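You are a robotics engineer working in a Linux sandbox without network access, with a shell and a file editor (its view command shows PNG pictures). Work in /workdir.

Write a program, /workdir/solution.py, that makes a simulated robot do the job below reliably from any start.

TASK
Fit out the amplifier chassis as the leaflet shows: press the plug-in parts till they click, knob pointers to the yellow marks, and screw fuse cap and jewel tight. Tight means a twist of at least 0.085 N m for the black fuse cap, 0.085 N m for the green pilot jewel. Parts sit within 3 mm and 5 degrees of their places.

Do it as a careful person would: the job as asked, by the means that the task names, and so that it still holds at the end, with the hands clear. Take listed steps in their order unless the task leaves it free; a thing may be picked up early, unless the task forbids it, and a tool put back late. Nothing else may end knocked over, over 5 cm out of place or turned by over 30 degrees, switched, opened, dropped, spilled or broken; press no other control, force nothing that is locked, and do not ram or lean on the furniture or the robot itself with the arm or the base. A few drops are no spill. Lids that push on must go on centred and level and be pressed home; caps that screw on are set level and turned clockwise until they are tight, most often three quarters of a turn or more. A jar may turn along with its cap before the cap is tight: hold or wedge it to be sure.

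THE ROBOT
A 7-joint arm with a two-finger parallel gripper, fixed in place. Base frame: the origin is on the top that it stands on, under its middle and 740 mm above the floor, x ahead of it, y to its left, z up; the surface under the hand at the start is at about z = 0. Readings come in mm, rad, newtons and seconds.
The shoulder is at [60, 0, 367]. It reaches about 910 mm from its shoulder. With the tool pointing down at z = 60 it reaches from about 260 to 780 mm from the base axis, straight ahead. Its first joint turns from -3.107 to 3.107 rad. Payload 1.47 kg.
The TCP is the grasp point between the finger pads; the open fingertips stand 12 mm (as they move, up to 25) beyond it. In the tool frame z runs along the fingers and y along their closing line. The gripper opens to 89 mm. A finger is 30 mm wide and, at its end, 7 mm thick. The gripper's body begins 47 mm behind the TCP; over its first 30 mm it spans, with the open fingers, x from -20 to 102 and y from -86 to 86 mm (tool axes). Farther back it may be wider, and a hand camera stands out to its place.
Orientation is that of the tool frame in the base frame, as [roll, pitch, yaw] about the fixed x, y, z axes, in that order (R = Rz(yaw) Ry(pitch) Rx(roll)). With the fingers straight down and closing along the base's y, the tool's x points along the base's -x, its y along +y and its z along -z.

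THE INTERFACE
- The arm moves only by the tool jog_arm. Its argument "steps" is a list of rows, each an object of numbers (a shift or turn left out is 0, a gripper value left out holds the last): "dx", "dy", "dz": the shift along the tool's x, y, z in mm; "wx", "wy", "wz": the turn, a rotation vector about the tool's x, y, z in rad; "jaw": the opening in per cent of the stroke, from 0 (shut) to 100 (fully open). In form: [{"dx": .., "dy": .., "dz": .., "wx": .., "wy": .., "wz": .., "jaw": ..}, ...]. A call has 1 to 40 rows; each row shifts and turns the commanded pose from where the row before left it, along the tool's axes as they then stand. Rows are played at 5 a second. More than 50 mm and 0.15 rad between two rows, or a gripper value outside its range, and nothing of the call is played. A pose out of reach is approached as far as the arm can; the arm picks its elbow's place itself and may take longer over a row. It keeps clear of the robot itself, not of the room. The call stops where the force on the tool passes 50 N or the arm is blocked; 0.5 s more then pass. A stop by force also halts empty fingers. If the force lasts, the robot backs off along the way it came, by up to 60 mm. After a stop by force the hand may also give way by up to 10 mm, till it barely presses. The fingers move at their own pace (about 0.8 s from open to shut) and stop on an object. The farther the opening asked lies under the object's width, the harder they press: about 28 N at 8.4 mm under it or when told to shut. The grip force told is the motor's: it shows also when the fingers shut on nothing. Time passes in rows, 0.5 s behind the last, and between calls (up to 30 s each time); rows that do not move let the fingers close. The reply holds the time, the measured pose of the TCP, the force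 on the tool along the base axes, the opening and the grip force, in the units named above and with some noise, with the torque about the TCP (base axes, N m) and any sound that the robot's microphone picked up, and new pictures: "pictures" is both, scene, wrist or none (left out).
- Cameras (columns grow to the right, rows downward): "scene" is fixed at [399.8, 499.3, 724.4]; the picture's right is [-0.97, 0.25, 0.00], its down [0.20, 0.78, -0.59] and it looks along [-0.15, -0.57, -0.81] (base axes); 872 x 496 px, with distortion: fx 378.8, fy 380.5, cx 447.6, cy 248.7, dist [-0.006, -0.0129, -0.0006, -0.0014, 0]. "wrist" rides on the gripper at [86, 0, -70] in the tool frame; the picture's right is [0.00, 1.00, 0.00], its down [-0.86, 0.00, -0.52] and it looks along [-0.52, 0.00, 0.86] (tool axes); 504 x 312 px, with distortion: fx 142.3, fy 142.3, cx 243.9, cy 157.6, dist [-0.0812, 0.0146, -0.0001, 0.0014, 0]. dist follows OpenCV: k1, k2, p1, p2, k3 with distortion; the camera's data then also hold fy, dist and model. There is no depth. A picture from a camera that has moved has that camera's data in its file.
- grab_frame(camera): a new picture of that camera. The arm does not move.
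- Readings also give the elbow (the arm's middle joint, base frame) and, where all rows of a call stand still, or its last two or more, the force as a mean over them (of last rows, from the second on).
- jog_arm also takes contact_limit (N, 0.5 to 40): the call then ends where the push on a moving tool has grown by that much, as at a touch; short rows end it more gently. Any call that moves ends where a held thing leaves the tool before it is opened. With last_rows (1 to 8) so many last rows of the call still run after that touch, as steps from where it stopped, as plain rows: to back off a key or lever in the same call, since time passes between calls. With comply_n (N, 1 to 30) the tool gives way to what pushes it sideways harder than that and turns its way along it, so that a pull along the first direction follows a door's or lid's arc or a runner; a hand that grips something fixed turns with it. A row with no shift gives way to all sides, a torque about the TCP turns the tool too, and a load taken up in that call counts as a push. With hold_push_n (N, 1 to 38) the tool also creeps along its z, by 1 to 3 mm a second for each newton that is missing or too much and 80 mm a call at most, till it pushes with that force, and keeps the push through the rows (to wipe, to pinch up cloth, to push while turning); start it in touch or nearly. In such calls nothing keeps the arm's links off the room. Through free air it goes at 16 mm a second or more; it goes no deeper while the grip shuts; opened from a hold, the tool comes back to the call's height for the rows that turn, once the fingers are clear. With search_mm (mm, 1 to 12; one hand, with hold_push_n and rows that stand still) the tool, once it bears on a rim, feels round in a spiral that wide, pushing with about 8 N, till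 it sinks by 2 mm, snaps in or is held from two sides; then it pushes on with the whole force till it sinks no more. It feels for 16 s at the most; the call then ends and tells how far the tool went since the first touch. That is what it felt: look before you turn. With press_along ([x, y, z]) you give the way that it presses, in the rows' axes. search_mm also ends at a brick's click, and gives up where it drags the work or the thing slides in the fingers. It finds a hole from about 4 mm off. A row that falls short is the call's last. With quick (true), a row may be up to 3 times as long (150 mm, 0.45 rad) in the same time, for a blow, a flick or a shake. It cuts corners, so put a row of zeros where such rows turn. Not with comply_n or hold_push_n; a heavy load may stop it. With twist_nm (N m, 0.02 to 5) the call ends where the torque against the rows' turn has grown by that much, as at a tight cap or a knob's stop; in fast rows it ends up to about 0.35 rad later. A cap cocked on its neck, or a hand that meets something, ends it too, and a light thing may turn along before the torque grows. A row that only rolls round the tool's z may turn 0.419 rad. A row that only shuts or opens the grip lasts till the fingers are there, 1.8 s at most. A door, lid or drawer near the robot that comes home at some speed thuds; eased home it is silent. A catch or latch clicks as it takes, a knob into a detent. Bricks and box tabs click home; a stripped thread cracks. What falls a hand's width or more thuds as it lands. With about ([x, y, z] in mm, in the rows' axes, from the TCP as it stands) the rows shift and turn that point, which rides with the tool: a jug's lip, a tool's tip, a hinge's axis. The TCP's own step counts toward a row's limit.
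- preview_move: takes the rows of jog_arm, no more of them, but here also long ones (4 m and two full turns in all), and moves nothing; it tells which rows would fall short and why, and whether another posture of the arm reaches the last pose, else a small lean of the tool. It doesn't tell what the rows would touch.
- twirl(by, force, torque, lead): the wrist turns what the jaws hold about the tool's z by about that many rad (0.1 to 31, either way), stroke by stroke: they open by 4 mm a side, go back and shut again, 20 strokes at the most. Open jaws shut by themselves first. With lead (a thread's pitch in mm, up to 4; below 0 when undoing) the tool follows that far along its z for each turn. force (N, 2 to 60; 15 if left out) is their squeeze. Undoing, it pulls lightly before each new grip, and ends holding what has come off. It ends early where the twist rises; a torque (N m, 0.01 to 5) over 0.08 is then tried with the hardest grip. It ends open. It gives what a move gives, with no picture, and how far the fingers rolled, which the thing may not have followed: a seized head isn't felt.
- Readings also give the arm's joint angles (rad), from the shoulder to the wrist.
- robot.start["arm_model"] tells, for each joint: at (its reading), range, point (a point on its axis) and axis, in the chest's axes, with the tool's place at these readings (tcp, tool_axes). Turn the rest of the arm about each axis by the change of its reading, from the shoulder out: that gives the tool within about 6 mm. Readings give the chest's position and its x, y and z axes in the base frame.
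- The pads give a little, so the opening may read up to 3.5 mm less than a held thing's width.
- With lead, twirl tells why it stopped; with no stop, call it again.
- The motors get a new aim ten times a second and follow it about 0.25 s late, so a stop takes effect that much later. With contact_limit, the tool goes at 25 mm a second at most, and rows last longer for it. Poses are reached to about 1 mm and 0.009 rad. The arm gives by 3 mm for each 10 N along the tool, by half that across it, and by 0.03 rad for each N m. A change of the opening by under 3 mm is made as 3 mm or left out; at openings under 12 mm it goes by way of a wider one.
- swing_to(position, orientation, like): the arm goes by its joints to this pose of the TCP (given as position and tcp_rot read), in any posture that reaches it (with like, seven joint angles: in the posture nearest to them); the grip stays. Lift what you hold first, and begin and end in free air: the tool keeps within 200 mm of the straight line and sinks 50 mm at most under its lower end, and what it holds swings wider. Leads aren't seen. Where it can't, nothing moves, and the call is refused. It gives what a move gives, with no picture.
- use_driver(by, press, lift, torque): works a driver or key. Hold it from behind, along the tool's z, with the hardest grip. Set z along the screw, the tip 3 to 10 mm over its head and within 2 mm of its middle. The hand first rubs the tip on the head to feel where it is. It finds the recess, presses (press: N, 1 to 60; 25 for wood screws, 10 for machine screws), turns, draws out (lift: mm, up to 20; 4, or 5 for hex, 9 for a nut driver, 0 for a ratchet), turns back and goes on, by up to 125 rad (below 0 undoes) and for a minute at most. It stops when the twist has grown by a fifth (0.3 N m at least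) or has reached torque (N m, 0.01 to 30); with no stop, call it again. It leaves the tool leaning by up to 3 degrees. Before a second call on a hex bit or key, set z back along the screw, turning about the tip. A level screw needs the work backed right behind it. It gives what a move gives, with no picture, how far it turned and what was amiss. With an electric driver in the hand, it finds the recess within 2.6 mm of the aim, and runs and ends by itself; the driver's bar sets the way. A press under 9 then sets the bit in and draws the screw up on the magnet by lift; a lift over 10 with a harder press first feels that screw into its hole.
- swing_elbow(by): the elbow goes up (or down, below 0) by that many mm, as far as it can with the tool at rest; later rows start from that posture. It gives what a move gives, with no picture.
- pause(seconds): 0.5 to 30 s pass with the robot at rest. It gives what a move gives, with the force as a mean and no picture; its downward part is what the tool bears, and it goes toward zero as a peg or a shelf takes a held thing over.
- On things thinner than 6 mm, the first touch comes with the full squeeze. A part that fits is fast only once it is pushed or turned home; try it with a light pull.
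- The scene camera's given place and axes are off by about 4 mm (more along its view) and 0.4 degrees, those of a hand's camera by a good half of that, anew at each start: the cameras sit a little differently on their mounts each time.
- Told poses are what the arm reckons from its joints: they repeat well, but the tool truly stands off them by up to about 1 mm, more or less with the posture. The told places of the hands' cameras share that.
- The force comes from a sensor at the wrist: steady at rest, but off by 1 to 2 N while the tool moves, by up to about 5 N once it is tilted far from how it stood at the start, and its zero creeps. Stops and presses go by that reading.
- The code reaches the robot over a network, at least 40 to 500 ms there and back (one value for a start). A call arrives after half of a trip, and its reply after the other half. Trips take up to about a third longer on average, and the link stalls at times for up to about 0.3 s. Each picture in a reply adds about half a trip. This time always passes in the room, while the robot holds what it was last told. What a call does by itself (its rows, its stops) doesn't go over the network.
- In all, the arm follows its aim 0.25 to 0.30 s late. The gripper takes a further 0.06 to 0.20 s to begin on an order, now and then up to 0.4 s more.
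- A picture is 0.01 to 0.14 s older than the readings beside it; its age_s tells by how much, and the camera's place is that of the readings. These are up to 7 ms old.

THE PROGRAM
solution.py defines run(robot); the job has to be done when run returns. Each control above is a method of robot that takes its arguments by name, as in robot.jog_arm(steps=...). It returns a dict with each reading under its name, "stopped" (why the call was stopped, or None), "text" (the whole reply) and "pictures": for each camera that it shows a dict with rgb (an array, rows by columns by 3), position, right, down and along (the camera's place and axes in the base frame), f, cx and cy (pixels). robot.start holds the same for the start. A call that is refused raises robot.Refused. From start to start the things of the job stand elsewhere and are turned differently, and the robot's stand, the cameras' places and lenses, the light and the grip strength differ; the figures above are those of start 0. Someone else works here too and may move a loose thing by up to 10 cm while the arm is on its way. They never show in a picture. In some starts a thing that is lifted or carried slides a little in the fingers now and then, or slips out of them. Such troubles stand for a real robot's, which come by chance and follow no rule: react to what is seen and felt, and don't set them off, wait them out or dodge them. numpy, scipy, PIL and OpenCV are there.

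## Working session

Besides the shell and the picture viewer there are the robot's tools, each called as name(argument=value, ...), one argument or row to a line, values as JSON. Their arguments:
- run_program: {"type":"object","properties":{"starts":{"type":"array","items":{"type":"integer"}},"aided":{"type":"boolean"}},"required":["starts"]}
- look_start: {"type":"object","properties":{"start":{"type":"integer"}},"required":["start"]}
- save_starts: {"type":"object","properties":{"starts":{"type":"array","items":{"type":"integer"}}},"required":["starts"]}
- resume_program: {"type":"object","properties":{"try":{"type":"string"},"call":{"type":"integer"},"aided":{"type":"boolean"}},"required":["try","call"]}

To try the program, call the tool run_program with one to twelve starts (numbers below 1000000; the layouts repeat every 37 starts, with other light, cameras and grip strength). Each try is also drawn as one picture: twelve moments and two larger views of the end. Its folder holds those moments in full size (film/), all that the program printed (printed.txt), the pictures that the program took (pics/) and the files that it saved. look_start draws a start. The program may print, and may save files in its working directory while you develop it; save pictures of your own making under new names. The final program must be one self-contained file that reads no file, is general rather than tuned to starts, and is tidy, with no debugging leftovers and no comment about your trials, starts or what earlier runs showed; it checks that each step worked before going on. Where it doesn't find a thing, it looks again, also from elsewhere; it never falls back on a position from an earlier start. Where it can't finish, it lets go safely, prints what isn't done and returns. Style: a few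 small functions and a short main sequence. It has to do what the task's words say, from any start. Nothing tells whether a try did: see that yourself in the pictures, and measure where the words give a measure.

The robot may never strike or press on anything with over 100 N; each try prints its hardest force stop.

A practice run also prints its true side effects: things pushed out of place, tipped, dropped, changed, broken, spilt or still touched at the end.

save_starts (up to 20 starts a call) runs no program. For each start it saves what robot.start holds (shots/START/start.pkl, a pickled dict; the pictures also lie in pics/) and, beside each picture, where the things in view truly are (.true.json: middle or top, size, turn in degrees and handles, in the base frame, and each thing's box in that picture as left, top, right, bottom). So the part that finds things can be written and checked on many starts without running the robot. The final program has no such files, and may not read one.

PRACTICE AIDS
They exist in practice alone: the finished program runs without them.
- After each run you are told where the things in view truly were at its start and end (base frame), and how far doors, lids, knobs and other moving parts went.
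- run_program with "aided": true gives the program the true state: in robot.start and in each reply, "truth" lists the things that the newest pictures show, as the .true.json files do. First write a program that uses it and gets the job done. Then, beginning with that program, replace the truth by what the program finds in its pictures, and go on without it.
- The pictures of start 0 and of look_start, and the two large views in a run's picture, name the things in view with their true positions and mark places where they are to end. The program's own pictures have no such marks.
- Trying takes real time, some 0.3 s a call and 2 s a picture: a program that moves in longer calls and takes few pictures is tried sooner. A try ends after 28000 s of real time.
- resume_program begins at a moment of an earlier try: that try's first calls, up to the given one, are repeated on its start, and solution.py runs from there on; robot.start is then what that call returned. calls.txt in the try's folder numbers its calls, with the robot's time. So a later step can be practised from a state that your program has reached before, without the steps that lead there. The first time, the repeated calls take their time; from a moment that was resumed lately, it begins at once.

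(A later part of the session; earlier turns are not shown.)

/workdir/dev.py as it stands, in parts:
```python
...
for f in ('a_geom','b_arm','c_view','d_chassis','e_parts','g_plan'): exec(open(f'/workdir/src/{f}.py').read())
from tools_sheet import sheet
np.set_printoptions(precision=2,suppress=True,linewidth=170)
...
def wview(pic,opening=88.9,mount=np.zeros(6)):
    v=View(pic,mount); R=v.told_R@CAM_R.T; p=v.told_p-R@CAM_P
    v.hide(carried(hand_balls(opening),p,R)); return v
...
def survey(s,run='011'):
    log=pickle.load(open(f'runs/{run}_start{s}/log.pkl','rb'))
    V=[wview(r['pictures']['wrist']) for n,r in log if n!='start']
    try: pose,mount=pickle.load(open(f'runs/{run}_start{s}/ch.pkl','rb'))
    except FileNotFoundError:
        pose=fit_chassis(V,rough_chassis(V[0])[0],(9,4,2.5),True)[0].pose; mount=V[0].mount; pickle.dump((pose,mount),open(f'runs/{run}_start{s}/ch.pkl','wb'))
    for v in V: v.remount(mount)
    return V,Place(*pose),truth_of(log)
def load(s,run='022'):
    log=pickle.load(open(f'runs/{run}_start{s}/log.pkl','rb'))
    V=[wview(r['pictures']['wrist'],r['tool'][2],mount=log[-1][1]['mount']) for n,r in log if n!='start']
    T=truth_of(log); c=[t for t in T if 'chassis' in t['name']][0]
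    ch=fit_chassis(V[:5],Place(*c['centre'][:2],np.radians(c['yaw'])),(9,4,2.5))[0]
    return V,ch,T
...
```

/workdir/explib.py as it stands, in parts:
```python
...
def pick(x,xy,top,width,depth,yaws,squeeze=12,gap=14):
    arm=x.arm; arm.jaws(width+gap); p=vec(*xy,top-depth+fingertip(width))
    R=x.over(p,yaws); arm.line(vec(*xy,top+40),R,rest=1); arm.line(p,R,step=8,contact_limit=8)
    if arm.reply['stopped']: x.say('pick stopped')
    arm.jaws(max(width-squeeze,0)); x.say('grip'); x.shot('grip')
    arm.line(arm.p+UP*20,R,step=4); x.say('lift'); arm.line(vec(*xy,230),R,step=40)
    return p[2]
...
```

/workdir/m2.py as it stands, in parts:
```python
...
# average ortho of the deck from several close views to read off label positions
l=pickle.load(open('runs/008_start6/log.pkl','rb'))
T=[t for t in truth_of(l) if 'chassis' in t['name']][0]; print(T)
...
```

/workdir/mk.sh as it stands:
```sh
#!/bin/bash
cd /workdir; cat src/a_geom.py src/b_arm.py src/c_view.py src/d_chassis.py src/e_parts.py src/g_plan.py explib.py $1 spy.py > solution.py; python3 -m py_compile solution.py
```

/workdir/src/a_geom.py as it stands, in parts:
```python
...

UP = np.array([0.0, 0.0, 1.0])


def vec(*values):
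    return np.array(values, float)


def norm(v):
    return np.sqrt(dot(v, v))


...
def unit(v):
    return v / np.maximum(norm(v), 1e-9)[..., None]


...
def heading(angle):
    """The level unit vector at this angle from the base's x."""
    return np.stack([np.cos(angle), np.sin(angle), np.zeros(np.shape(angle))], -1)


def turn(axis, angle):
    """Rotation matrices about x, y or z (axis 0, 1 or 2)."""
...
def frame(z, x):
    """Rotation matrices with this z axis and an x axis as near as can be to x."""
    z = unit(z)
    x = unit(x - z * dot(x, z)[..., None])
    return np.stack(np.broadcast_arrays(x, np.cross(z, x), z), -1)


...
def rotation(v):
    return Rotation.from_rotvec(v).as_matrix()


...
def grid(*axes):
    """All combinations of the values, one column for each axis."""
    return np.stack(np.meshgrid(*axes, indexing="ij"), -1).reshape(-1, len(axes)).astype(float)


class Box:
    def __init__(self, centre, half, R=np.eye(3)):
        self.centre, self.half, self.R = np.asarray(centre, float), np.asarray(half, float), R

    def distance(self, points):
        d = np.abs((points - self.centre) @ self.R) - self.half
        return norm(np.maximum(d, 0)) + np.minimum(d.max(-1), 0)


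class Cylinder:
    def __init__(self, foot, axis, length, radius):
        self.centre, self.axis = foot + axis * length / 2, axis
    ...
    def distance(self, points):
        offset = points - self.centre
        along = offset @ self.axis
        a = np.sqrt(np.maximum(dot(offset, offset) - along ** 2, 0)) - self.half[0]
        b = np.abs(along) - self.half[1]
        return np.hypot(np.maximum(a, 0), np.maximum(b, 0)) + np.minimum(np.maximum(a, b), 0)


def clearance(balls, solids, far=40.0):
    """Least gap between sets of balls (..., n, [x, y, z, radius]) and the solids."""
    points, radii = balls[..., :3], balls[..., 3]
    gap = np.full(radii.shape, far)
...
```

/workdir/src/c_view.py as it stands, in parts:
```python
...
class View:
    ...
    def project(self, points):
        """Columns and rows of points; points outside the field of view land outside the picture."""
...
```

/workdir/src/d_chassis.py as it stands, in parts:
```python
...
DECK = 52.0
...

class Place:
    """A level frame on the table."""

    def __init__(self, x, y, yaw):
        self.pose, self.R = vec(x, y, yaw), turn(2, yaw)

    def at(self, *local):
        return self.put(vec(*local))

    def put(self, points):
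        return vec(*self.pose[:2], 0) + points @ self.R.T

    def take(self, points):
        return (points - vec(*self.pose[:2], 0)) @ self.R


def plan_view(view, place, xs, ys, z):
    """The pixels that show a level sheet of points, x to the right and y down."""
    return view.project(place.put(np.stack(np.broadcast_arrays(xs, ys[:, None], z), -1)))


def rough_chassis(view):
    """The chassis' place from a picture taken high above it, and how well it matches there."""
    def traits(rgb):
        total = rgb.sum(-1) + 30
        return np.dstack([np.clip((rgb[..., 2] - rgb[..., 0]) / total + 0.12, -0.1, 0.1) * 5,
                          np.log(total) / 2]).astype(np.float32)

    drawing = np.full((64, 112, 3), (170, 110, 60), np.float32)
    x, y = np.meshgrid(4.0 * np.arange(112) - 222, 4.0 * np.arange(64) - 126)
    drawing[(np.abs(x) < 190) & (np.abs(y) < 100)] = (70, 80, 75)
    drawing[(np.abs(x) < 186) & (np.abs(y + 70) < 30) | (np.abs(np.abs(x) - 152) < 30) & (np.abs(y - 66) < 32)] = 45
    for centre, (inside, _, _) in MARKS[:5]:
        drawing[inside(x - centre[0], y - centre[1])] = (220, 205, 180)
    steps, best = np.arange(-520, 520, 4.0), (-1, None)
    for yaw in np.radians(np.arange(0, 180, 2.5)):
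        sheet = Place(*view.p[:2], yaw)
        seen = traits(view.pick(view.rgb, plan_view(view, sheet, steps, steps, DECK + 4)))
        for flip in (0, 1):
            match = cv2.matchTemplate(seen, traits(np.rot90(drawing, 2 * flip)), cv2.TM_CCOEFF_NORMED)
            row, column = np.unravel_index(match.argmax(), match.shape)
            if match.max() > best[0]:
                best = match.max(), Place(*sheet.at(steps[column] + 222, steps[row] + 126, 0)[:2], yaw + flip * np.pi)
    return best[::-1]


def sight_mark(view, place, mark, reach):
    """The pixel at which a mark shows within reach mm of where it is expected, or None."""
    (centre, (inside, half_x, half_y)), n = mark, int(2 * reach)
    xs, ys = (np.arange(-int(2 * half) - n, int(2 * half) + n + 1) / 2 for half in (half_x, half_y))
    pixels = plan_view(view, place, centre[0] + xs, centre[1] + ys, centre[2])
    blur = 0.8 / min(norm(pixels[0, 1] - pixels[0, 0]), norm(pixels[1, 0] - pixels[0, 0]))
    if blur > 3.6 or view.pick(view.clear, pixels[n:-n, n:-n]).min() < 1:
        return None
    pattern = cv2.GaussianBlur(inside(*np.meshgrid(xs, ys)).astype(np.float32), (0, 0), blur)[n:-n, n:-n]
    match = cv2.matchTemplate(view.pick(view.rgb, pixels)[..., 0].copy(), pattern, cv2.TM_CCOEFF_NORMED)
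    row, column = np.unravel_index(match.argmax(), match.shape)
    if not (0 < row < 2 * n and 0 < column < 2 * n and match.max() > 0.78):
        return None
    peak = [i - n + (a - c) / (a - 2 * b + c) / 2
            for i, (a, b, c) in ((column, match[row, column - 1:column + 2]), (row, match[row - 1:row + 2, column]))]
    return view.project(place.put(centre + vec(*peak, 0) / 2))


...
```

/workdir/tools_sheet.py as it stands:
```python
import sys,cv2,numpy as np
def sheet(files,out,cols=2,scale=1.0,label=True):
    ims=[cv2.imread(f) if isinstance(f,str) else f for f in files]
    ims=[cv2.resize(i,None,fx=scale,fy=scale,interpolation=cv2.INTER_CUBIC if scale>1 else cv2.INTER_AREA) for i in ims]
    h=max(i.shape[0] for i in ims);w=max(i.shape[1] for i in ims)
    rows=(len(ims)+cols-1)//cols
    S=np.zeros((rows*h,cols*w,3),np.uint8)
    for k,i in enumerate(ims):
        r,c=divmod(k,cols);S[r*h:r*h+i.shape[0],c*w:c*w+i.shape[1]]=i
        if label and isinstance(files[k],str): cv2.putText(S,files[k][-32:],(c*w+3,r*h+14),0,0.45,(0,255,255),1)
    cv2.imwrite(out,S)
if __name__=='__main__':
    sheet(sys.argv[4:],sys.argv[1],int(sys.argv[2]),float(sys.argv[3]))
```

View /workdir/v/a.png

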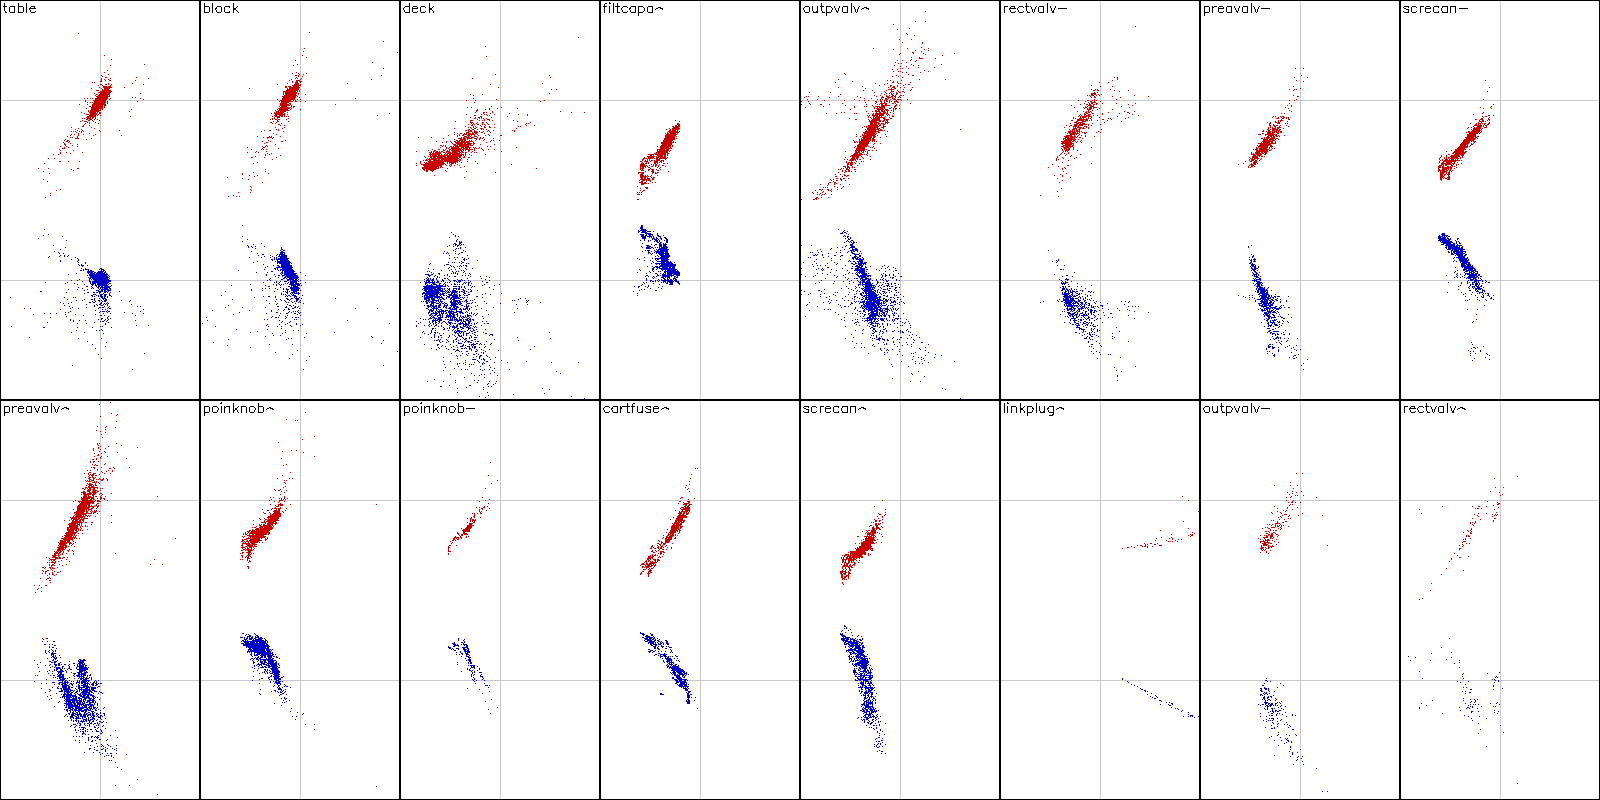

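```bash
cd /workdir; cat > t1.py <<'E'
from dev import *
ims=[]
for s in (0,5,6,10):
    V,ch,T=load(s)
    xs=np.arange(-620,620,1.4); ys=np.arange(330,-250,-1.4)
    P=ch.put(np.stack(np.broadcast_arrays(xs,ys[:,None],18),-1)); S=0;W=1e-12
    for v in V:
        px=v.project(P); w=(v.pick(v.clear,px)>.99)*(200/norm(P-v.p))**10
        S=S+w[...,None]*v.pick(v.rgb,px); W=W+w
    ims.append((S/W[...,None]).astype(np.uint8)[...,::-1].copy())
    print([ (t['name'],t['size']) for t in T if 'block' in t['name'] or 'cloth' in t['name'] or 'leaf' in t['name']])
sheet(ims,'v/a.png',2,1)
E
python3 t1.py; grep -h -o '"name": "[a-z ]*\(block\|cloth\|leaflet\|cap\|jewel\|bulb\|plug\)"[^}]*' -r runs/*/pics shots --include=*.json | head; python3 - <<'E'
import glob,pickle
seen={}
for f in glob.glob('/workdir/runs/0[012]*/log.pkl')+glob.glob('/workdir/runs/0[012]*/spy.pkl'):
    try: log=pickle.load(open(f,'rb'))
    except Exception as e: continue
    for e in log:
        r=e[-1]
        if isinstance(r,dict):
            for t in r.get('truth',[]): seen.setdefault(t['name'],t)
for k,t in seen.items(): print(k,t['size'],t['foot_top_z'],t['tilt'])
E
```

```text
[]
[]
[]
[]
amplifier chassis [380.0, 200.0, 102.0] [0.0, 102.0] 0
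blue filter capacitor [30.0, 30.0, 62.0] [18.0, 80.0] 0
white cartridge fuse [6.0, 6.0, 32.0] [5.0, 37.0] 0
black-based output valve [32.0, 32.0, 93.0] [-1.0, 32.0] 90
brown-based rectifier valve [38.0, 38.0, 99.0] [6.0, 105.0] 0
preamp valve [21.0, 21.0, 59.0] [0.0, 21.0] 90
screening can [29.0, 29.0, 64.0] [-5.0, 34.0] 90
cream pointer knob [28.0, 28.0, 19.0] [18.0, 37.0] 0
red link plug [24.0, 24.0, 25.0] [11.0, 36.0] 0
black fuse cap [21.0, 21.0, 28.0] [14.0, 42.0] 88
pilot bulb [11.0, 11.0, 25.0] [53.0, 78.0] 0
```

View /workdir/v/a.png

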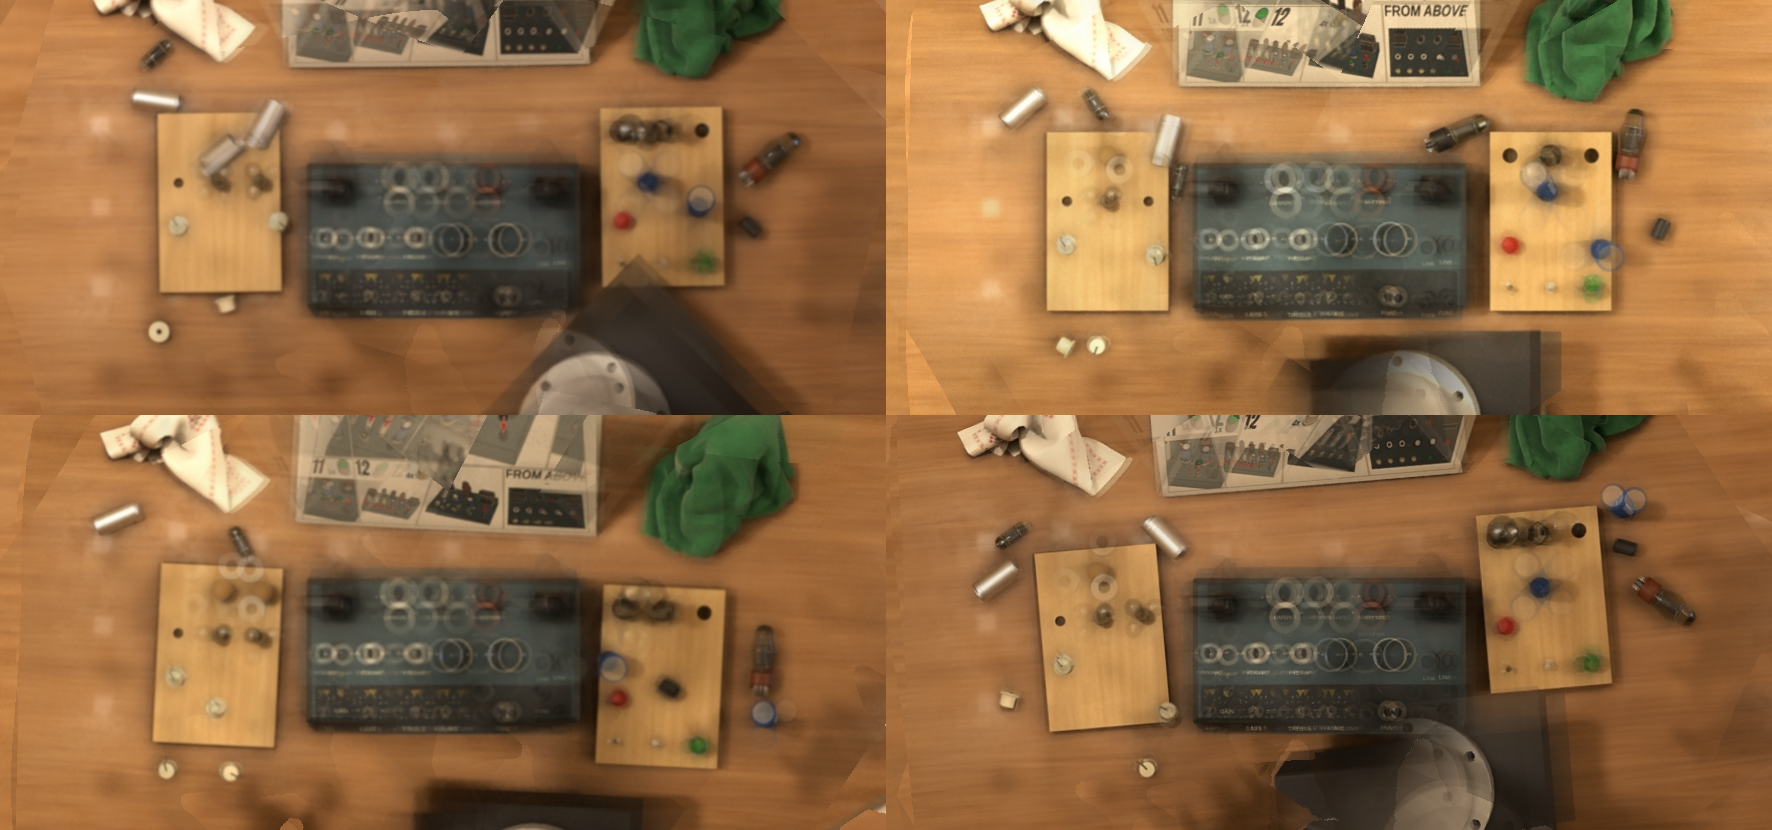

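```bash
cd /workdir; python3 - <<'E'
import pickle,glob
for d in ('008_start6','009_start6','014_start6','016_start6','020_start6'):
    log=pickle.load(open(f'runs/{d}/log.pkl','rb')); print(d,[n for n,r in log][:60])
E
cat > t1.py <<'E'
from dev import *
ims=[]
for d in ('008_start6','009_start6'):
    log=pickle.load(open(f'runs/{d}/log.pkl','rb'))
    for n,r in log:
        if 'wrist' in r.get('pictures',{}) and n!='start':
            im=r['pictures']['wrist']['rgb'][...,::-1].copy()[20:220,130:360]; cv2.putText(im,n,(2,12),0,.45,(0,255,255)); ims.append(im)
print(len(ims)); sheet(ims[:48],'v/a.png',8,1)
E
python3 t1.py
```

```text
008_start6 ['x', 'x', 'x', 'x', 'x', 'x', 'x', 'x', 'x', 'x', 'x', 'x', 'x']
009_start6 ['x', 'x', 'x', 'x', 'x', 'x', ('face', array([144.1, 471.5, 422.7]), array([[-4.37196856e-01,  2.91916841e-01, -8.50672362e-01],
       [ 1.33610321e-01,  9.56443685e-01,  2.59545293e-01],
       [ 8.89385851e-01, -1.86221385e-04, -4.57157275e-01]]), 88.7), ('face', array([144.1, 471.5, 422.7]), array([[-4.37196856e-01,  2.91916841e-01, -8.50672362e-01],
       [ 1.33610321e-01,  9.56443685e-01,  2.59545293e-01],
       [ 8.89385851e-01, -1.86221385e-04, -4.57157275e-01]]), 88.7), ('face', array([144.1, 471.5, 422.6]), array([[-4.37196856e-01,  2.91916841e-01, -8.50672362e-01],
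       [ 1.33610321e-01,  9.56443685e-01,  2.59545293e-01],
       [ 8.89385851e-01, -1.86221385e-04, -4.57157275e-01]]), 39.7), ('face', array([144.1, 471.5, 422.6]), array([[-4.37196856e-01,  2.91916841e-01, -8.50672362e-01],
       [ 1.33610321e-01,  9.56443685e-01,  2.59545293e-01],
       [ 8.89385851e-01, -1.86221385e-04, -4.57157275e-01]]), 39.7), ('face', array([144.1, 471.5, 422.6]), array([[-4.37196856e-01,  2.91916841e-01, -8.50672362e-01],
       [ 1.33610321e-01,  9.56443685e-01,  2.59545293e-01],
       [ 8.89385851e-01, -1.86221385e-04, -4.57157275e-01]]), 13.6), ('face', array([144.1, 471.5, 422.6]), array([[-4.37196856e-01,  2.91916841e-01, -8.50672362e-01],
       [ 1.33610321e-01,  9.56443685e-01,  2.59545293e-01],
       [ 8.89385851e-01, -1.86221385e-04, -4.57157275e-01]]), 13.6), ('side', array([144.1, 470.9, 422. ]), array([[-0.29093414, -0.43824599, -0.85046915],
       [-0.95674099,  0.13140686,  0.25957448],
       [-0.002     ,  0.88919778, -0.45751865]]), 39.7), ('side', array([144.1, 470.9, 422. ]), array([[-0.29093414, -0.43824599, -0.85046915],
       [-0.95674099,  0.13140686,  0.25957448],
       [-0.002     ,  0.88919778, -0.45751865]]), 39.7), ('side', array([143.9, 471.5, 422.5]), array([[ 0.28766949,  0.43945545, -0.85095545],
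       [ 0.95771669, -0.13663432,  0.25319912],
       [-0.00499998, -0.8878119 , -0.46017935]]), 39.7), ('side', array([143.9, 471.5, 422.5]), array([[ 0.28766949,  0.43945545, -0.85095545],
       [ 0.95771669, -0.13663432,  0.25319912],
       [-0.00499998, -0.8878119 , -0.46017935]]), 39.7)]
014_start6 ['top', 'chassis0', 'chassis1', 'chassis2', 'chassis3', 'grip', 'over', 'pushed', 'left', 'grip', 'over', 'pushed', 'left', 'grip', 'grip', 'over', 'pushed', 'left', 'grip', 'over', 'pushed', 'left']
016_start6 ['top', 'chassis0', 'chassis1', 'chassis2', 'chassis3', 'grip', 'over', 'in', 'left', 'grip', 'over', 'in', 'left', 'grip', 'over', 'in', 'left', 'grip', 'over', 'in', 'left', 'grip', 'over', 'in', 'left', 'grip', 'over', 'in', 'left', 'grip', 'over', 'jewel', 'end']
020_start6 ['pre', 'grip', 'up', 'set', 'open', 'left', 'check', 'pre', 'grip', 'up', 'set', 'open', 'left', 'check']Traceback (most recent call last):
  File "/workdir/t1.py", line 7, in <module>
    im=r['pictures']['wrist']['rgb'][...,::-1].copy()[20:220,130:360]; cv2.putText(im,n,(2,12),0,.45,(0,255,255)); ims.append(im)
                                                                       ~~~~~~~~~~~^^^^^^^^^^^^^^^^^^^^^^^^^^^^^^^
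cv2.error: OpenCV(4.12.0) :-1: error: (-5:Bad argument) in function 'putText'
> Overload resolution failed:
>  - Can't convert object to 'str' for 'text'
>  - Can't convert object to 'str' for 'text'
```

View /workdir/v/a.png

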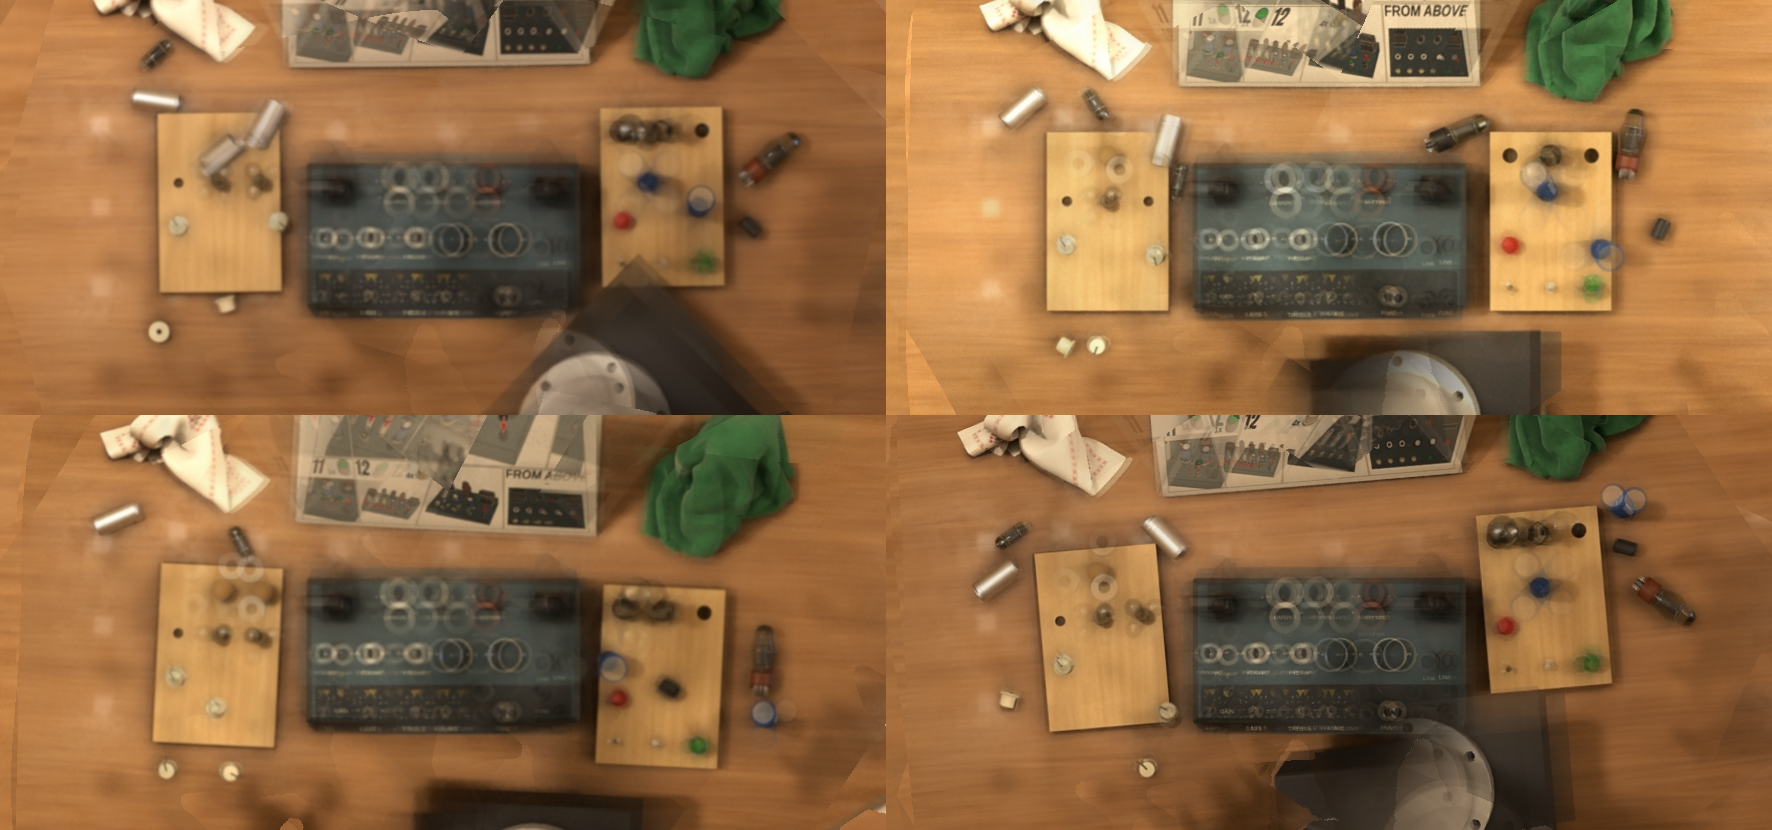

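```bash
cd /workdir; cat > t1.py <<'E'
from dev import *
ims=[]
for d,sel in (('008_start6',None),('009_start6','x'),('016_start6','grip')):
    log=pickle.load(open(f'runs/{d}/log.pkl','rb'))
    for n,r in log:
        if 'wrist' in r.get('pictures',{}) and (sel is None or n==sel):
            im=r['pictures']['wrist']['rgb'][...,::-1].copy(); im=im[50:190,170:320] if n=='x' else im[100:240,170:320]; ims.append(im.copy())
print(len(ims)); sheet(ims[:28],'v/a.png',7,1.7)
E
python3 t1.py
```

```text
26
```

View /workdir/v/a.png

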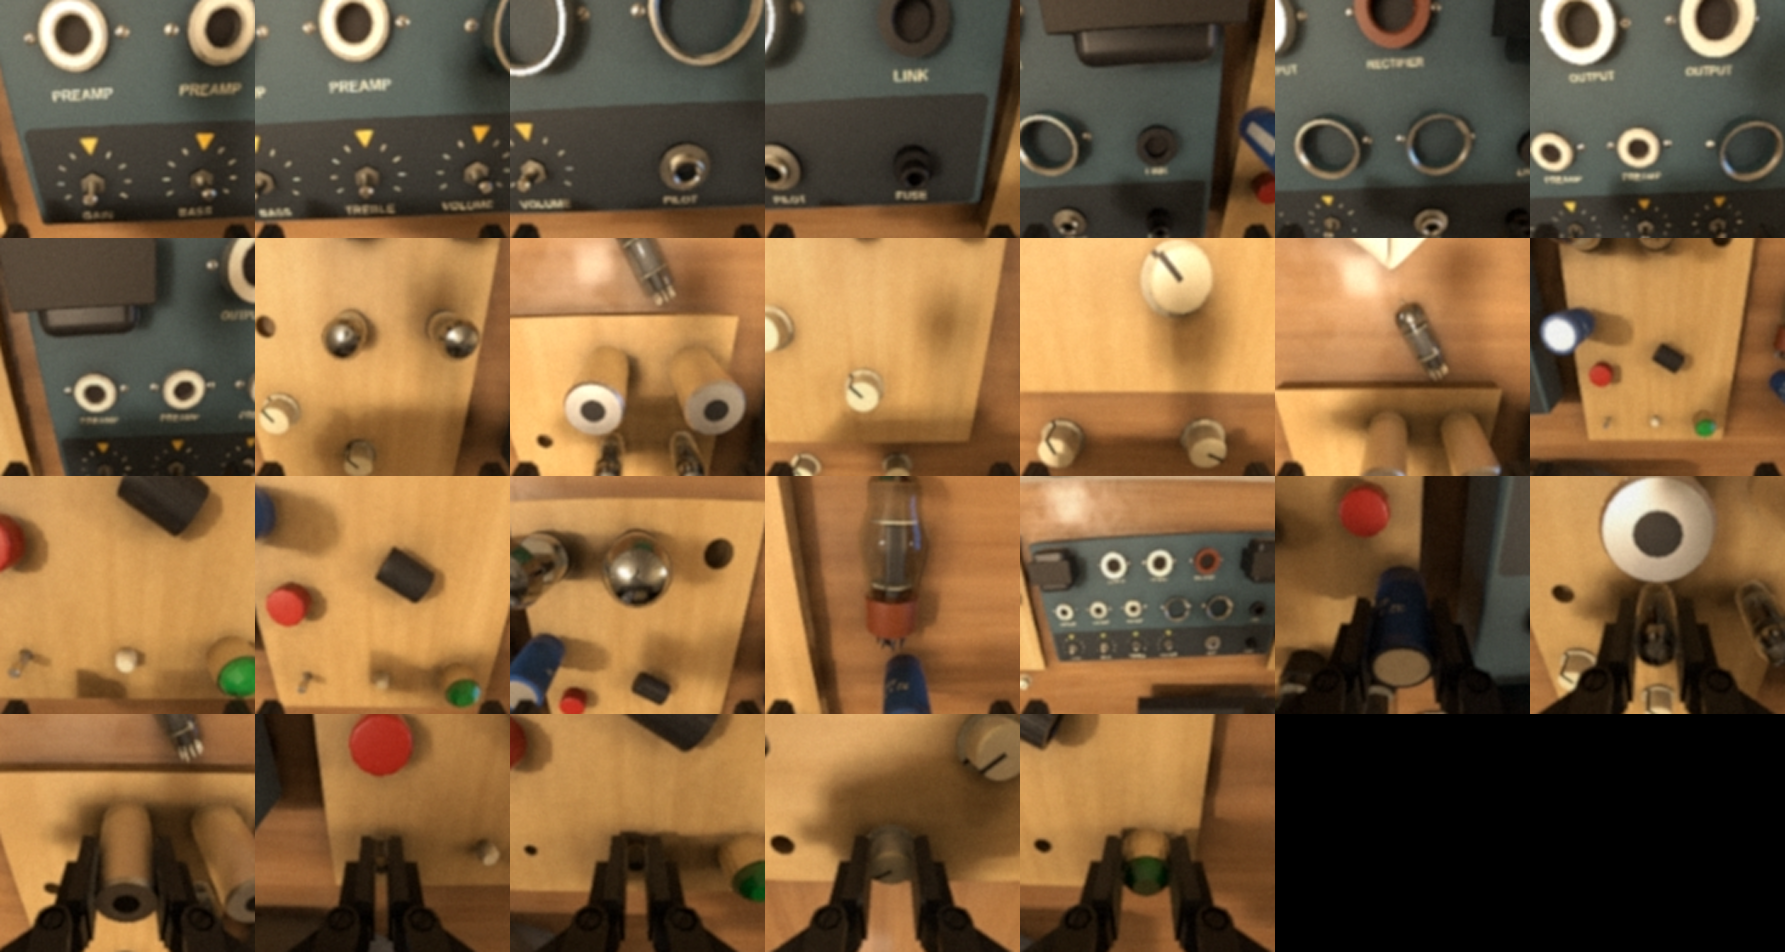

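```bash
cd /workdir; mkdir -p old; cp -r src old/src1; cp explib.py old/; python3 - <<'E'
import re
s=open('src/a_geom.py').read()
s=s.replace('''class Box:
''','''def climb(score, starts, spread, rounds=10, tries=24):
    """Moves each row of starts to where score is highest nearby. Gives the rows and their scores."""
    x, rng = starts, np.random.default_rng(0)
    for shrink in np.geomspace(1, 0.08, rounds):
        steps = shrink * spread * rng.normal(size=(len(x), tries // 2, x.shape[1]))
        trials = x[:, None] + np.concatenate([steps, -steps, 0 * steps[:, :1]], 1)
        scores = score(trials)
        best = np.take_along_axis(trials, np.argsort(-scores)[:, :4, None], 1)
        x = vec(0.5, 0.25, 0.15, 0.1) @ best
    return x, score(x[:, None])[:, 0]


class Place:
    """A level frame on the table."""

    def __init__(self, x, y, yaw):
        self.pose, self.R = vec(x, y, yaw), turn(2, yaw)

    def at(self, *local):
        return self.put(vec(*local))

    def put(self, points):
        return vec(*self.pose[:2], 0) + points @ self.R.T

    def take(self, points):
        return (points - vec(*self.pose[:2], 0)) @ self.R

    def box(self, centre, half):
        return Box(self.at(*centre), half, self.R)


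class Box:
''')
s=s.replace('''        return norm(np.maximum(d, 0)) + np.minimum(d.max(-1), 0)
''','''        return norm(np.maximum(d, 0)) + np.minimum(d.max(-1), 0)

    def hull(self):
        return self.centre + (grid([-1, 1], [-1, 1], [-1, 1]) * self.half) @ self.R.T
''')
s=s.replace('''        return np.hypot(np.maximum(a, 0), np.maximum(b, 0)) + np.minimum(np.maximum(a, b), 0)
''','''        return np.hypot(np.maximum(a, 0), np.maximum(b, 0)) + np.minimum(np.maximum(a, b), 0)

    def hull(self):
        rim = self.half[0] * heading(np.arange(16) * np.pi / 8) @ frame(self.axis, SKEW).T
        return self.centre + np.concatenate([rim - self.half[1] * self.axis, rim + self.half[1] * self.axis])
''')
s=s.replace('''UP = np.array([0.0, 0.0, 1.0])
''','''UP, SKEW = np.array([0.0, 0.0, 1.0]), np.array([0.61, 0.53, 0.59])
''')
open('src/a_geom.py','w').write(s)
s=open('src/d_chassis.py').read()
i=s.index('class Place:'); j=s.index('def plan_view')
s=s[:i]+s[j:]
open('src/d_chassis.py','w').write(s)
E
cat > src/c_view.py <<'E'

# ---------------------------------------------------------------- pictures


class View:
    """A picture with its camera. mount corrects the camera's given place and axes."""

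    def __init__(self, picture, mount=np.zeros(6)):
        self.rgb = picture["rgb"].astype(np.uint8)
        self.told_p = vec(*picture["position"])
        self.told_R = Rotation.from_matrix(vec(picture["right"], picture["down"], picture["along"]).T).as_matrix()
        self.f, self.middle = vec(picture["f"], picture.get("fy", picture["f"])), vec(picture["cx"], picture["cy"])
        self.dist, self.size = vec(*picture["dist"]), vec(*self.rgb.shape[1::-1])
        self.clear = np.ones(self.rgb.shape[:2], np.uint8)
        self.remount(mount)

    def remount(self, mount):
        self.mount, self.p, self.R = mount, self.told_p + self.told_R @ mount[:3], self.told_R @ rotation(mount[3:])

    def project(self, points):
        """Columns and rows of points; points outside the field of view land outside the picture."""
        local = (points - self.p.astype(points.dtype)) @ self.R.astype(points.dtype)
        depth = np.maximum(local[..., 2], 1e-3)
        x, y = local[..., 0] / depth, local[..., 1] / depth
        k1, k2, p1, p2, k3, fx, fy, cx, cy = np.r_[self.dist, self.f, self.middle].tolist()
        r2 = np.minimum(x * x + y * y, 1.3 * float(norm(self.size / 2 / self.f)) ** 2)
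        gain = 1 + r2 * (k1 + r2 * (k2 + r2 * k3)) + 2 * (p1 * np.clip(y, -3, 3) + p2 * np.clip(x, -3, 3))
        return np.stack([(x * gain + p2 * r2) * fx + cx, (y * gain + p1 * r2) * fy + cy], -1)

    def rays(self):
        """The direction that each pixel looks in."""
        K = vec((self.f[0], 0, self.middle[0]), (0, self.f[1], self.middle[1]), (0, 0, 1))
        pixels = grid(np.arange(self.size[1]), np.arange(self.size[0]))[:, None, ::-1].copy()
        flat = cv2.undistortPointsIter(pixels, K, self.dist, None, None, (cv2.TERM_CRITERIA_COUNT, 10, 0))
        return np.dstack([flat.reshape(self.clear.shape + (2,)), np.ones(self.clear.shape)]) @ self.R.T

    def pick(self, image, points):
        """Values of an image of this picture's size where the points show, zero outside it."""
        return sample(image, self.project(points))

    def outline(self, points, grow=0):
        """A mask of the pixels that the hull of the points covers, grown by some pixels."""
        mask = np.zeros_like(self.clear)
        if len(points) < 12:
            points = (points[:, None] + np.linspace(0, 0.5, 9)[:, None, None, None] * (points - points[:, None]))
        points = points.reshape(-1, 3)
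        ahead = points[unit(points - self.p) @ self.R[:, 2] > 0.15]
        if len(ahead) > 2:
            corners = cv2.convexHull(np.round(self.project(ahead)).astype(np.int32))
            cv2.fillConvexPoly(mask, corners, 1)
            if grow:
                cv2.polylines(mask, [corners], True, 1, 2 * grow)
        return mask > 0

    def hide(self, balls):
        """Marks what these balls cover as not to be trusted."""
        for ball in balls[(balls[:, :3] - self.p) @ self.R[:, 2] > balls[:, 3]]:
            sight = frame(ball[:3] - self.p, self.R[:, 0])
            self.clear[self.outline(ball[:3] + (ball[3] + 2) * heading(np.arange(12) * np.pi / 6) @ sight.T)] = 0


def sample(image, pixels):
    flat = np.clip(pixels, -9, 9999).astype(np.float32).reshape(-1, 2)
    rows = np.concatenate([flat, np.zeros((-len(flat) % 1024, 2), np.float32)]).reshape(-1, 1024, 2)
    values = cv2.remap(image, rows, None, cv2.INTER_LINEAR)
    return values.reshape((-1,) + image.shape[2:])[:len(flat)].reshape(pixels.shape[:-1] + image.shape[2:])


def sheet(xs, ys, z):
    """A level sheet of points, x growing to the right and y downward."""
    return np.stack(np.broadcast_arrays(xs, ys[:, None], z), -1)


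def overhead(views, image_of, points):
    """What the views show at the points, the nearest view counting most."""
    total, weights = 0, 1e-12
    for view in views:
        pixels = view.project(points.astype(np.float32))
        weight = (sample(view.clear, pixels) * (200 / norm(points - view.p)) ** 10)[..., None]
        total, weights = total + weight * sample(image_of(view), pixels), weights + weight
    return (total / weights).astype(np.float32)
E
python3 - <<'E'
s=open('/workdir/src/d_chassis.py').read()
i=s.index('def plan_view'); j=s.index('def rough_chassis')
s=s[:i]+s[j:]
s=s.replace('''def rough_chassis(view):
    """The chassis' place from a picture taken high above it, and how well it matches there."""''','''def rough_chassis(views):
    """The chassis' place from pictures taken high above it."""''')
s=s.replace('''    steps, best = np.arange(-520, 520, 4.0), (-1, None)
    for yaw in np.radians(np.arange(0, 180, 2.5)):
        sheet = Place(*view.p[:2], yaw)
        seen = traits(view.pick(view.rgb, plan_view(view, sheet, steps, steps, DECK + 4)))
''','''    steps, best = np.arange(-520, 520, 4.0), (-1, None)
    for yaw in np.radians(np.arange(0, 180, 2.5)):
        axes = Place(*np.mean([view.p[:2] for view in views], 0), yaw)
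        seen = traits(overhead(views, lambda view: view.rgb, axes.put(sheet(steps, steps, DECK + 4))))
''')
s=s.replace("Place(*sheet.at(","Place(*axes.at(").replace("return best[::-1]","return best[1]")
s=s.replace("pixels = plan_view(view, place, centre[0] + xs, centre[1] + ys, centre[2])","pixels = view.project(place.put(centre + sheet(xs, ys, 0)))")
s=s.replace("view.pick(view.clear, pixels[n:-n, n:-n])","sample(view.clear, pixels[n:-n, n:-n])")
s=s.replace("view.pick(view.rgb, pixels)[..., 0].copy()","sample(view.rgb[..., 0].astype(np.float32), pixels)")
open('/workdir/src/d_chassis.py','w').write(s)
E
cat > src/e_parts.py <<'E'

# ---------------------------------------------------------------- the parts


class Kind:
    """A round part. profile runs from the middle of its foot to the middle of its top, as (height, radius, finish).
    grip is the stretch that may be held, tilt that of its axis when it lies, sunk its depth in a block's hole."""

    def __init__(self, name, profile, grip, width, tilt=90, sunk=0):
        self.name, self.grip, self.width, self.tilt, self.sunk = name, grip, width, np.radians(tilt), sunk
        self.corners = vec((0, 0), *(corner[:2] for corner in profile))
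        self.finishes = np.array([list(FINISHES).index(corner[2]) for corner in profile])
        self.length, self.radius = self.corners.max(0)
        self.spans = [(a[0], b[0], max(a[1], b[1])) for a, b in zip(self.corners, self.corners[1:]) if b[0] > a[0]]

    def surface(self, count):
        """Points spread evenly over the part, from its middle; their normals, scaled by their area; their finishes."""
        steps = np.diff(self.corners, axis=0)
        t = (np.arange(40) + 0.5) / 40
        line = self.corners[:-1, None] + t[:, None] * steps[:, None]
        area = np.cumsum(2 * np.pi * line[..., 1] * norm(steps)[:, None] / 40)
        piece, i = np.divmod(np.searchsorted(area, (np.arange(count) + 0.5) / count * area[-1]), 40)
        outward, (height, radius), slope = heading(2.39996 * np.arange(count)), line[piece, i].T, unit(steps)[piece]
        points = outward * radius[:, None] + UP * (height[:, None] - self.length / 2)
        return points, (outward * slope[:, :1] - UP * slope[:, 1:]) * area[-1] / count, self.finishes[piece]

    def rest_height(self, tilt):
        """How high the middle is over the surface that the part rests on."""
        height, radius = self.corners.T
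        return (radius * np.sin(tilt) - (height - self.length / 2) * np.cos(tilt)).max()


# Each finish is a mixture of (share, paleness, hue, brightness, and the spreads of the three), next to the table's wood.
FINISHES = {
    "glass": [(1, 0.28, 0.0, -0.45, 0.14, 0.05, 0.35)],
    "getter": [(1, 0.28, -0.02, -0.3, 0.17, 0.06, 0.5)],
    "pins": [(1, 0.2, 0.0, -0.3, 0.17, 0.05, 0.45)],
    "black": [(1, 0.25, 0.02, -1.0, 0.15, 0.07, 0.4)],
    "hole": [(1, 0.3, 0.0, -0.9, 0.15, 0.07, 0.6)],
    "metal": [(1, 0.42, 0.0, 0.45, 0.12, 0.03, 0.33)],
    "cream": [(1, 0.3, -0.07, 0.5, 0.09, 0.03, 0.2)],
    "brown": [(1, -0.1, 0.3, -0.7, 0.12, 0.1, 0.3)],
    "red": [(1, -0.3, 0.65, -0.7, 0.15, 0.2, 0.3)],
    "blue": [(1, 0.9, 0.1, -0.6, 0.3, 0.1, 0.4)],
    "green": [(1, 0.3, -0.7, -0.2, 0.25, 0.3, 0.4)],
}
WOOD = [(0.55, 0, 0, 0, 0.05, 0.02, 0.08), (0.25, 0.04, -0.075, 0.23, 0.06, 0.02, 0.15),
        (0.15, -0.02, -0.02, -0.3, 0.07, 0.045, 0.3), (0.02, 0.2, 0.02, 0.25, 0.08, 0.02, 0.12)]
PAINT = [(0.5, 0.55, -0.1, -0.4, 0.08, 0.05, 0.3), (0.5, 0.33, 0.0, -0.8, 0.12, 0.06, 0.45)]

OUTPUT_VALVE = Kind("output valve", [(0, 9.5, "pins"), (12, 9.5, "pins"), (12, 16, "black"), (36, 16, "black"),
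                                     (78, 15.3, "glass"), (88, 11, "getter"), (93, 0, "getter")], (14, 82), 31, sunk=12)
RECTIFIER_VALVE = Kind("rectifier valve", [(0, 9.5, "pins"), (12, 9.5, "pins"), (12, 16, "brown"), (36, 16, "brown"),
                                           (45, 14.5, "glass"), (66, 18.7, "glass"), (86, 14, "glass"),
                                           (95, 10, "getter"), (99, 0, "getter")], (55, 80), 37, tilt=86, sunk=12)
CAPACITOR = Kind("capacitor", [(0, 15, "black"), (62, 15, "blue"), (62, 12, "blue"), (62, 0, "metal")], (2, 62), 30)
PREAMP_VALVE = Kind("preamp valve", [(0, 6, "pins"), (7, 6, "pins"), (8, 10.5, "glass"), (46, 10.5, "glass"),
                                     (53, 7, "getter"), (59, 0, "getter")], (8, 50), 21, sunk=7)
CAN = Kind("screening can", [(0, 13, "hole"), (0, 14.4, "metal"), (64, 14.4, "metal"), (64, 6.3, "metal"),
                             (64, 0, "hole")], (2, 64), 29)
LINK_PLUG = Kind("link plug", [(0, 6, "pins"), (7, 6, "pins"), (7, 12, "red"), (25, 12, "red"), (25, 0, "red")],
                 (7, 25), 24, sunk=7)
CARTRIDGE = Kind("fuse", [(0, 3.2, "metal"), (6, 3.2, "metal"), (26, 3, "cream"), (32, 3.2, "metal"), (32, 0, "metal")],
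                 (0, 32), 6.5, sunk=13)
FUSE_CAP = Kind("fuse cap", [(0, 7.5, "hole"), (0, 10.3, "black"), (28, 10.3, "black"), (28, 0, "black")], (0, 28), 20.5)
BULB = Kind("pilot bulb", [(0, 4.5, "metal"), (12, 4.5, "metal"), (17, 5.4, "cream"), (22, 4, "cream"), (24, 0, "cream")],
            (12, 23), 11, sunk=12)
JEWEL = Kind("jewel", [(0, 10, "hole"), (0, 12.4, "metal"), (20, 12.4, "metal"), (20, 11, "metal"), (26, 8, "green"),
                       (29, 0, "green")], (0, 20), 25)
KNOB = Kind("knob", [(0, 3.5, "hole"), (0, 14, "cream"), (3, 14, "cream"), (3, 11.3, "cream"), (19, 10.5, "cream"),
                     (19, 0, "cream")], (4, 19), 21.7, tilt=99)


class Part:
    def __init__(self, kind, middle, axis=UP):
        self.kind, self.middle, self.axis = kind, middle, axis

    def at(self, height):
        return self.middle + np.multiply.outer(height - self.kind.length / 2, self.axis)

    def solids(self):
        return [Cylinder(self.at(low), self.axis, high - low, radius) for low, high, radius in self.kind.spans]

    def hull(self):
        return self.middle + self.kind.surface(150)[0] @ frame(self.axis, SKEW).T

    def balls(self):
        heights = np.linspace(0, self.kind.length, 5)
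        return np.c_[self.at(heights), np.full(5, self.kind.radius)]
E
sed -i "s/v.pick(v.clear,v.project(\(.*\)))/v.pick(v.clear,\1)/; s/from tools_sheet import sheet/from tools_sheet import sheet as tile/" dev.py
cat > t1.py <<'E'
from dev import *
def looks(rgb):
    return np.log(rgb+np.float32(8))@np.float32([[-.6,.8,0],[-.2,-1.4,1],[.8,.6,0]])
ims=[]
for s in (0,10):
    V,ch,T=load(s)
    xs=np.arange(-620,620,1.4); ys=np.arange(430,-250,-1.4)
    t=time.time(); L=overhead(V,lambda v:looks(v.rgb),ch.put(sheet(xs,ys,18))); print(time.time()-t)
    L-=np.median(L.reshape(-1,3),0)
    ims+=[np.dstack([(128+L[...,i]*g).clip(0,255).astype(np.uint8)]*3) for i,g in ((0,250),(1,900))]
tile(ims,'v/a.png',2,1)
for s in (3,11,10,2):
    log=pickle.load(open(f'runs/022_start{s}/log.pkl','rb')); V=[wview(r['pictures']['wrist']) for n,r in log[:2]]; t=time.time(); print(rough_chassis(V).pose,time.time()-t)
E
python3 t1.py
```

```text
0.5973184108734131
0.5891537666320801
[ 350.21 -105.5     3.97] 1.223069429397583
[268.3  228.45   4.71] 1.235191822052002
[246.52 172.89   4.63] 1.2159664630889893
[315.69 -60.59   3.93] 1.2198030948638916
```

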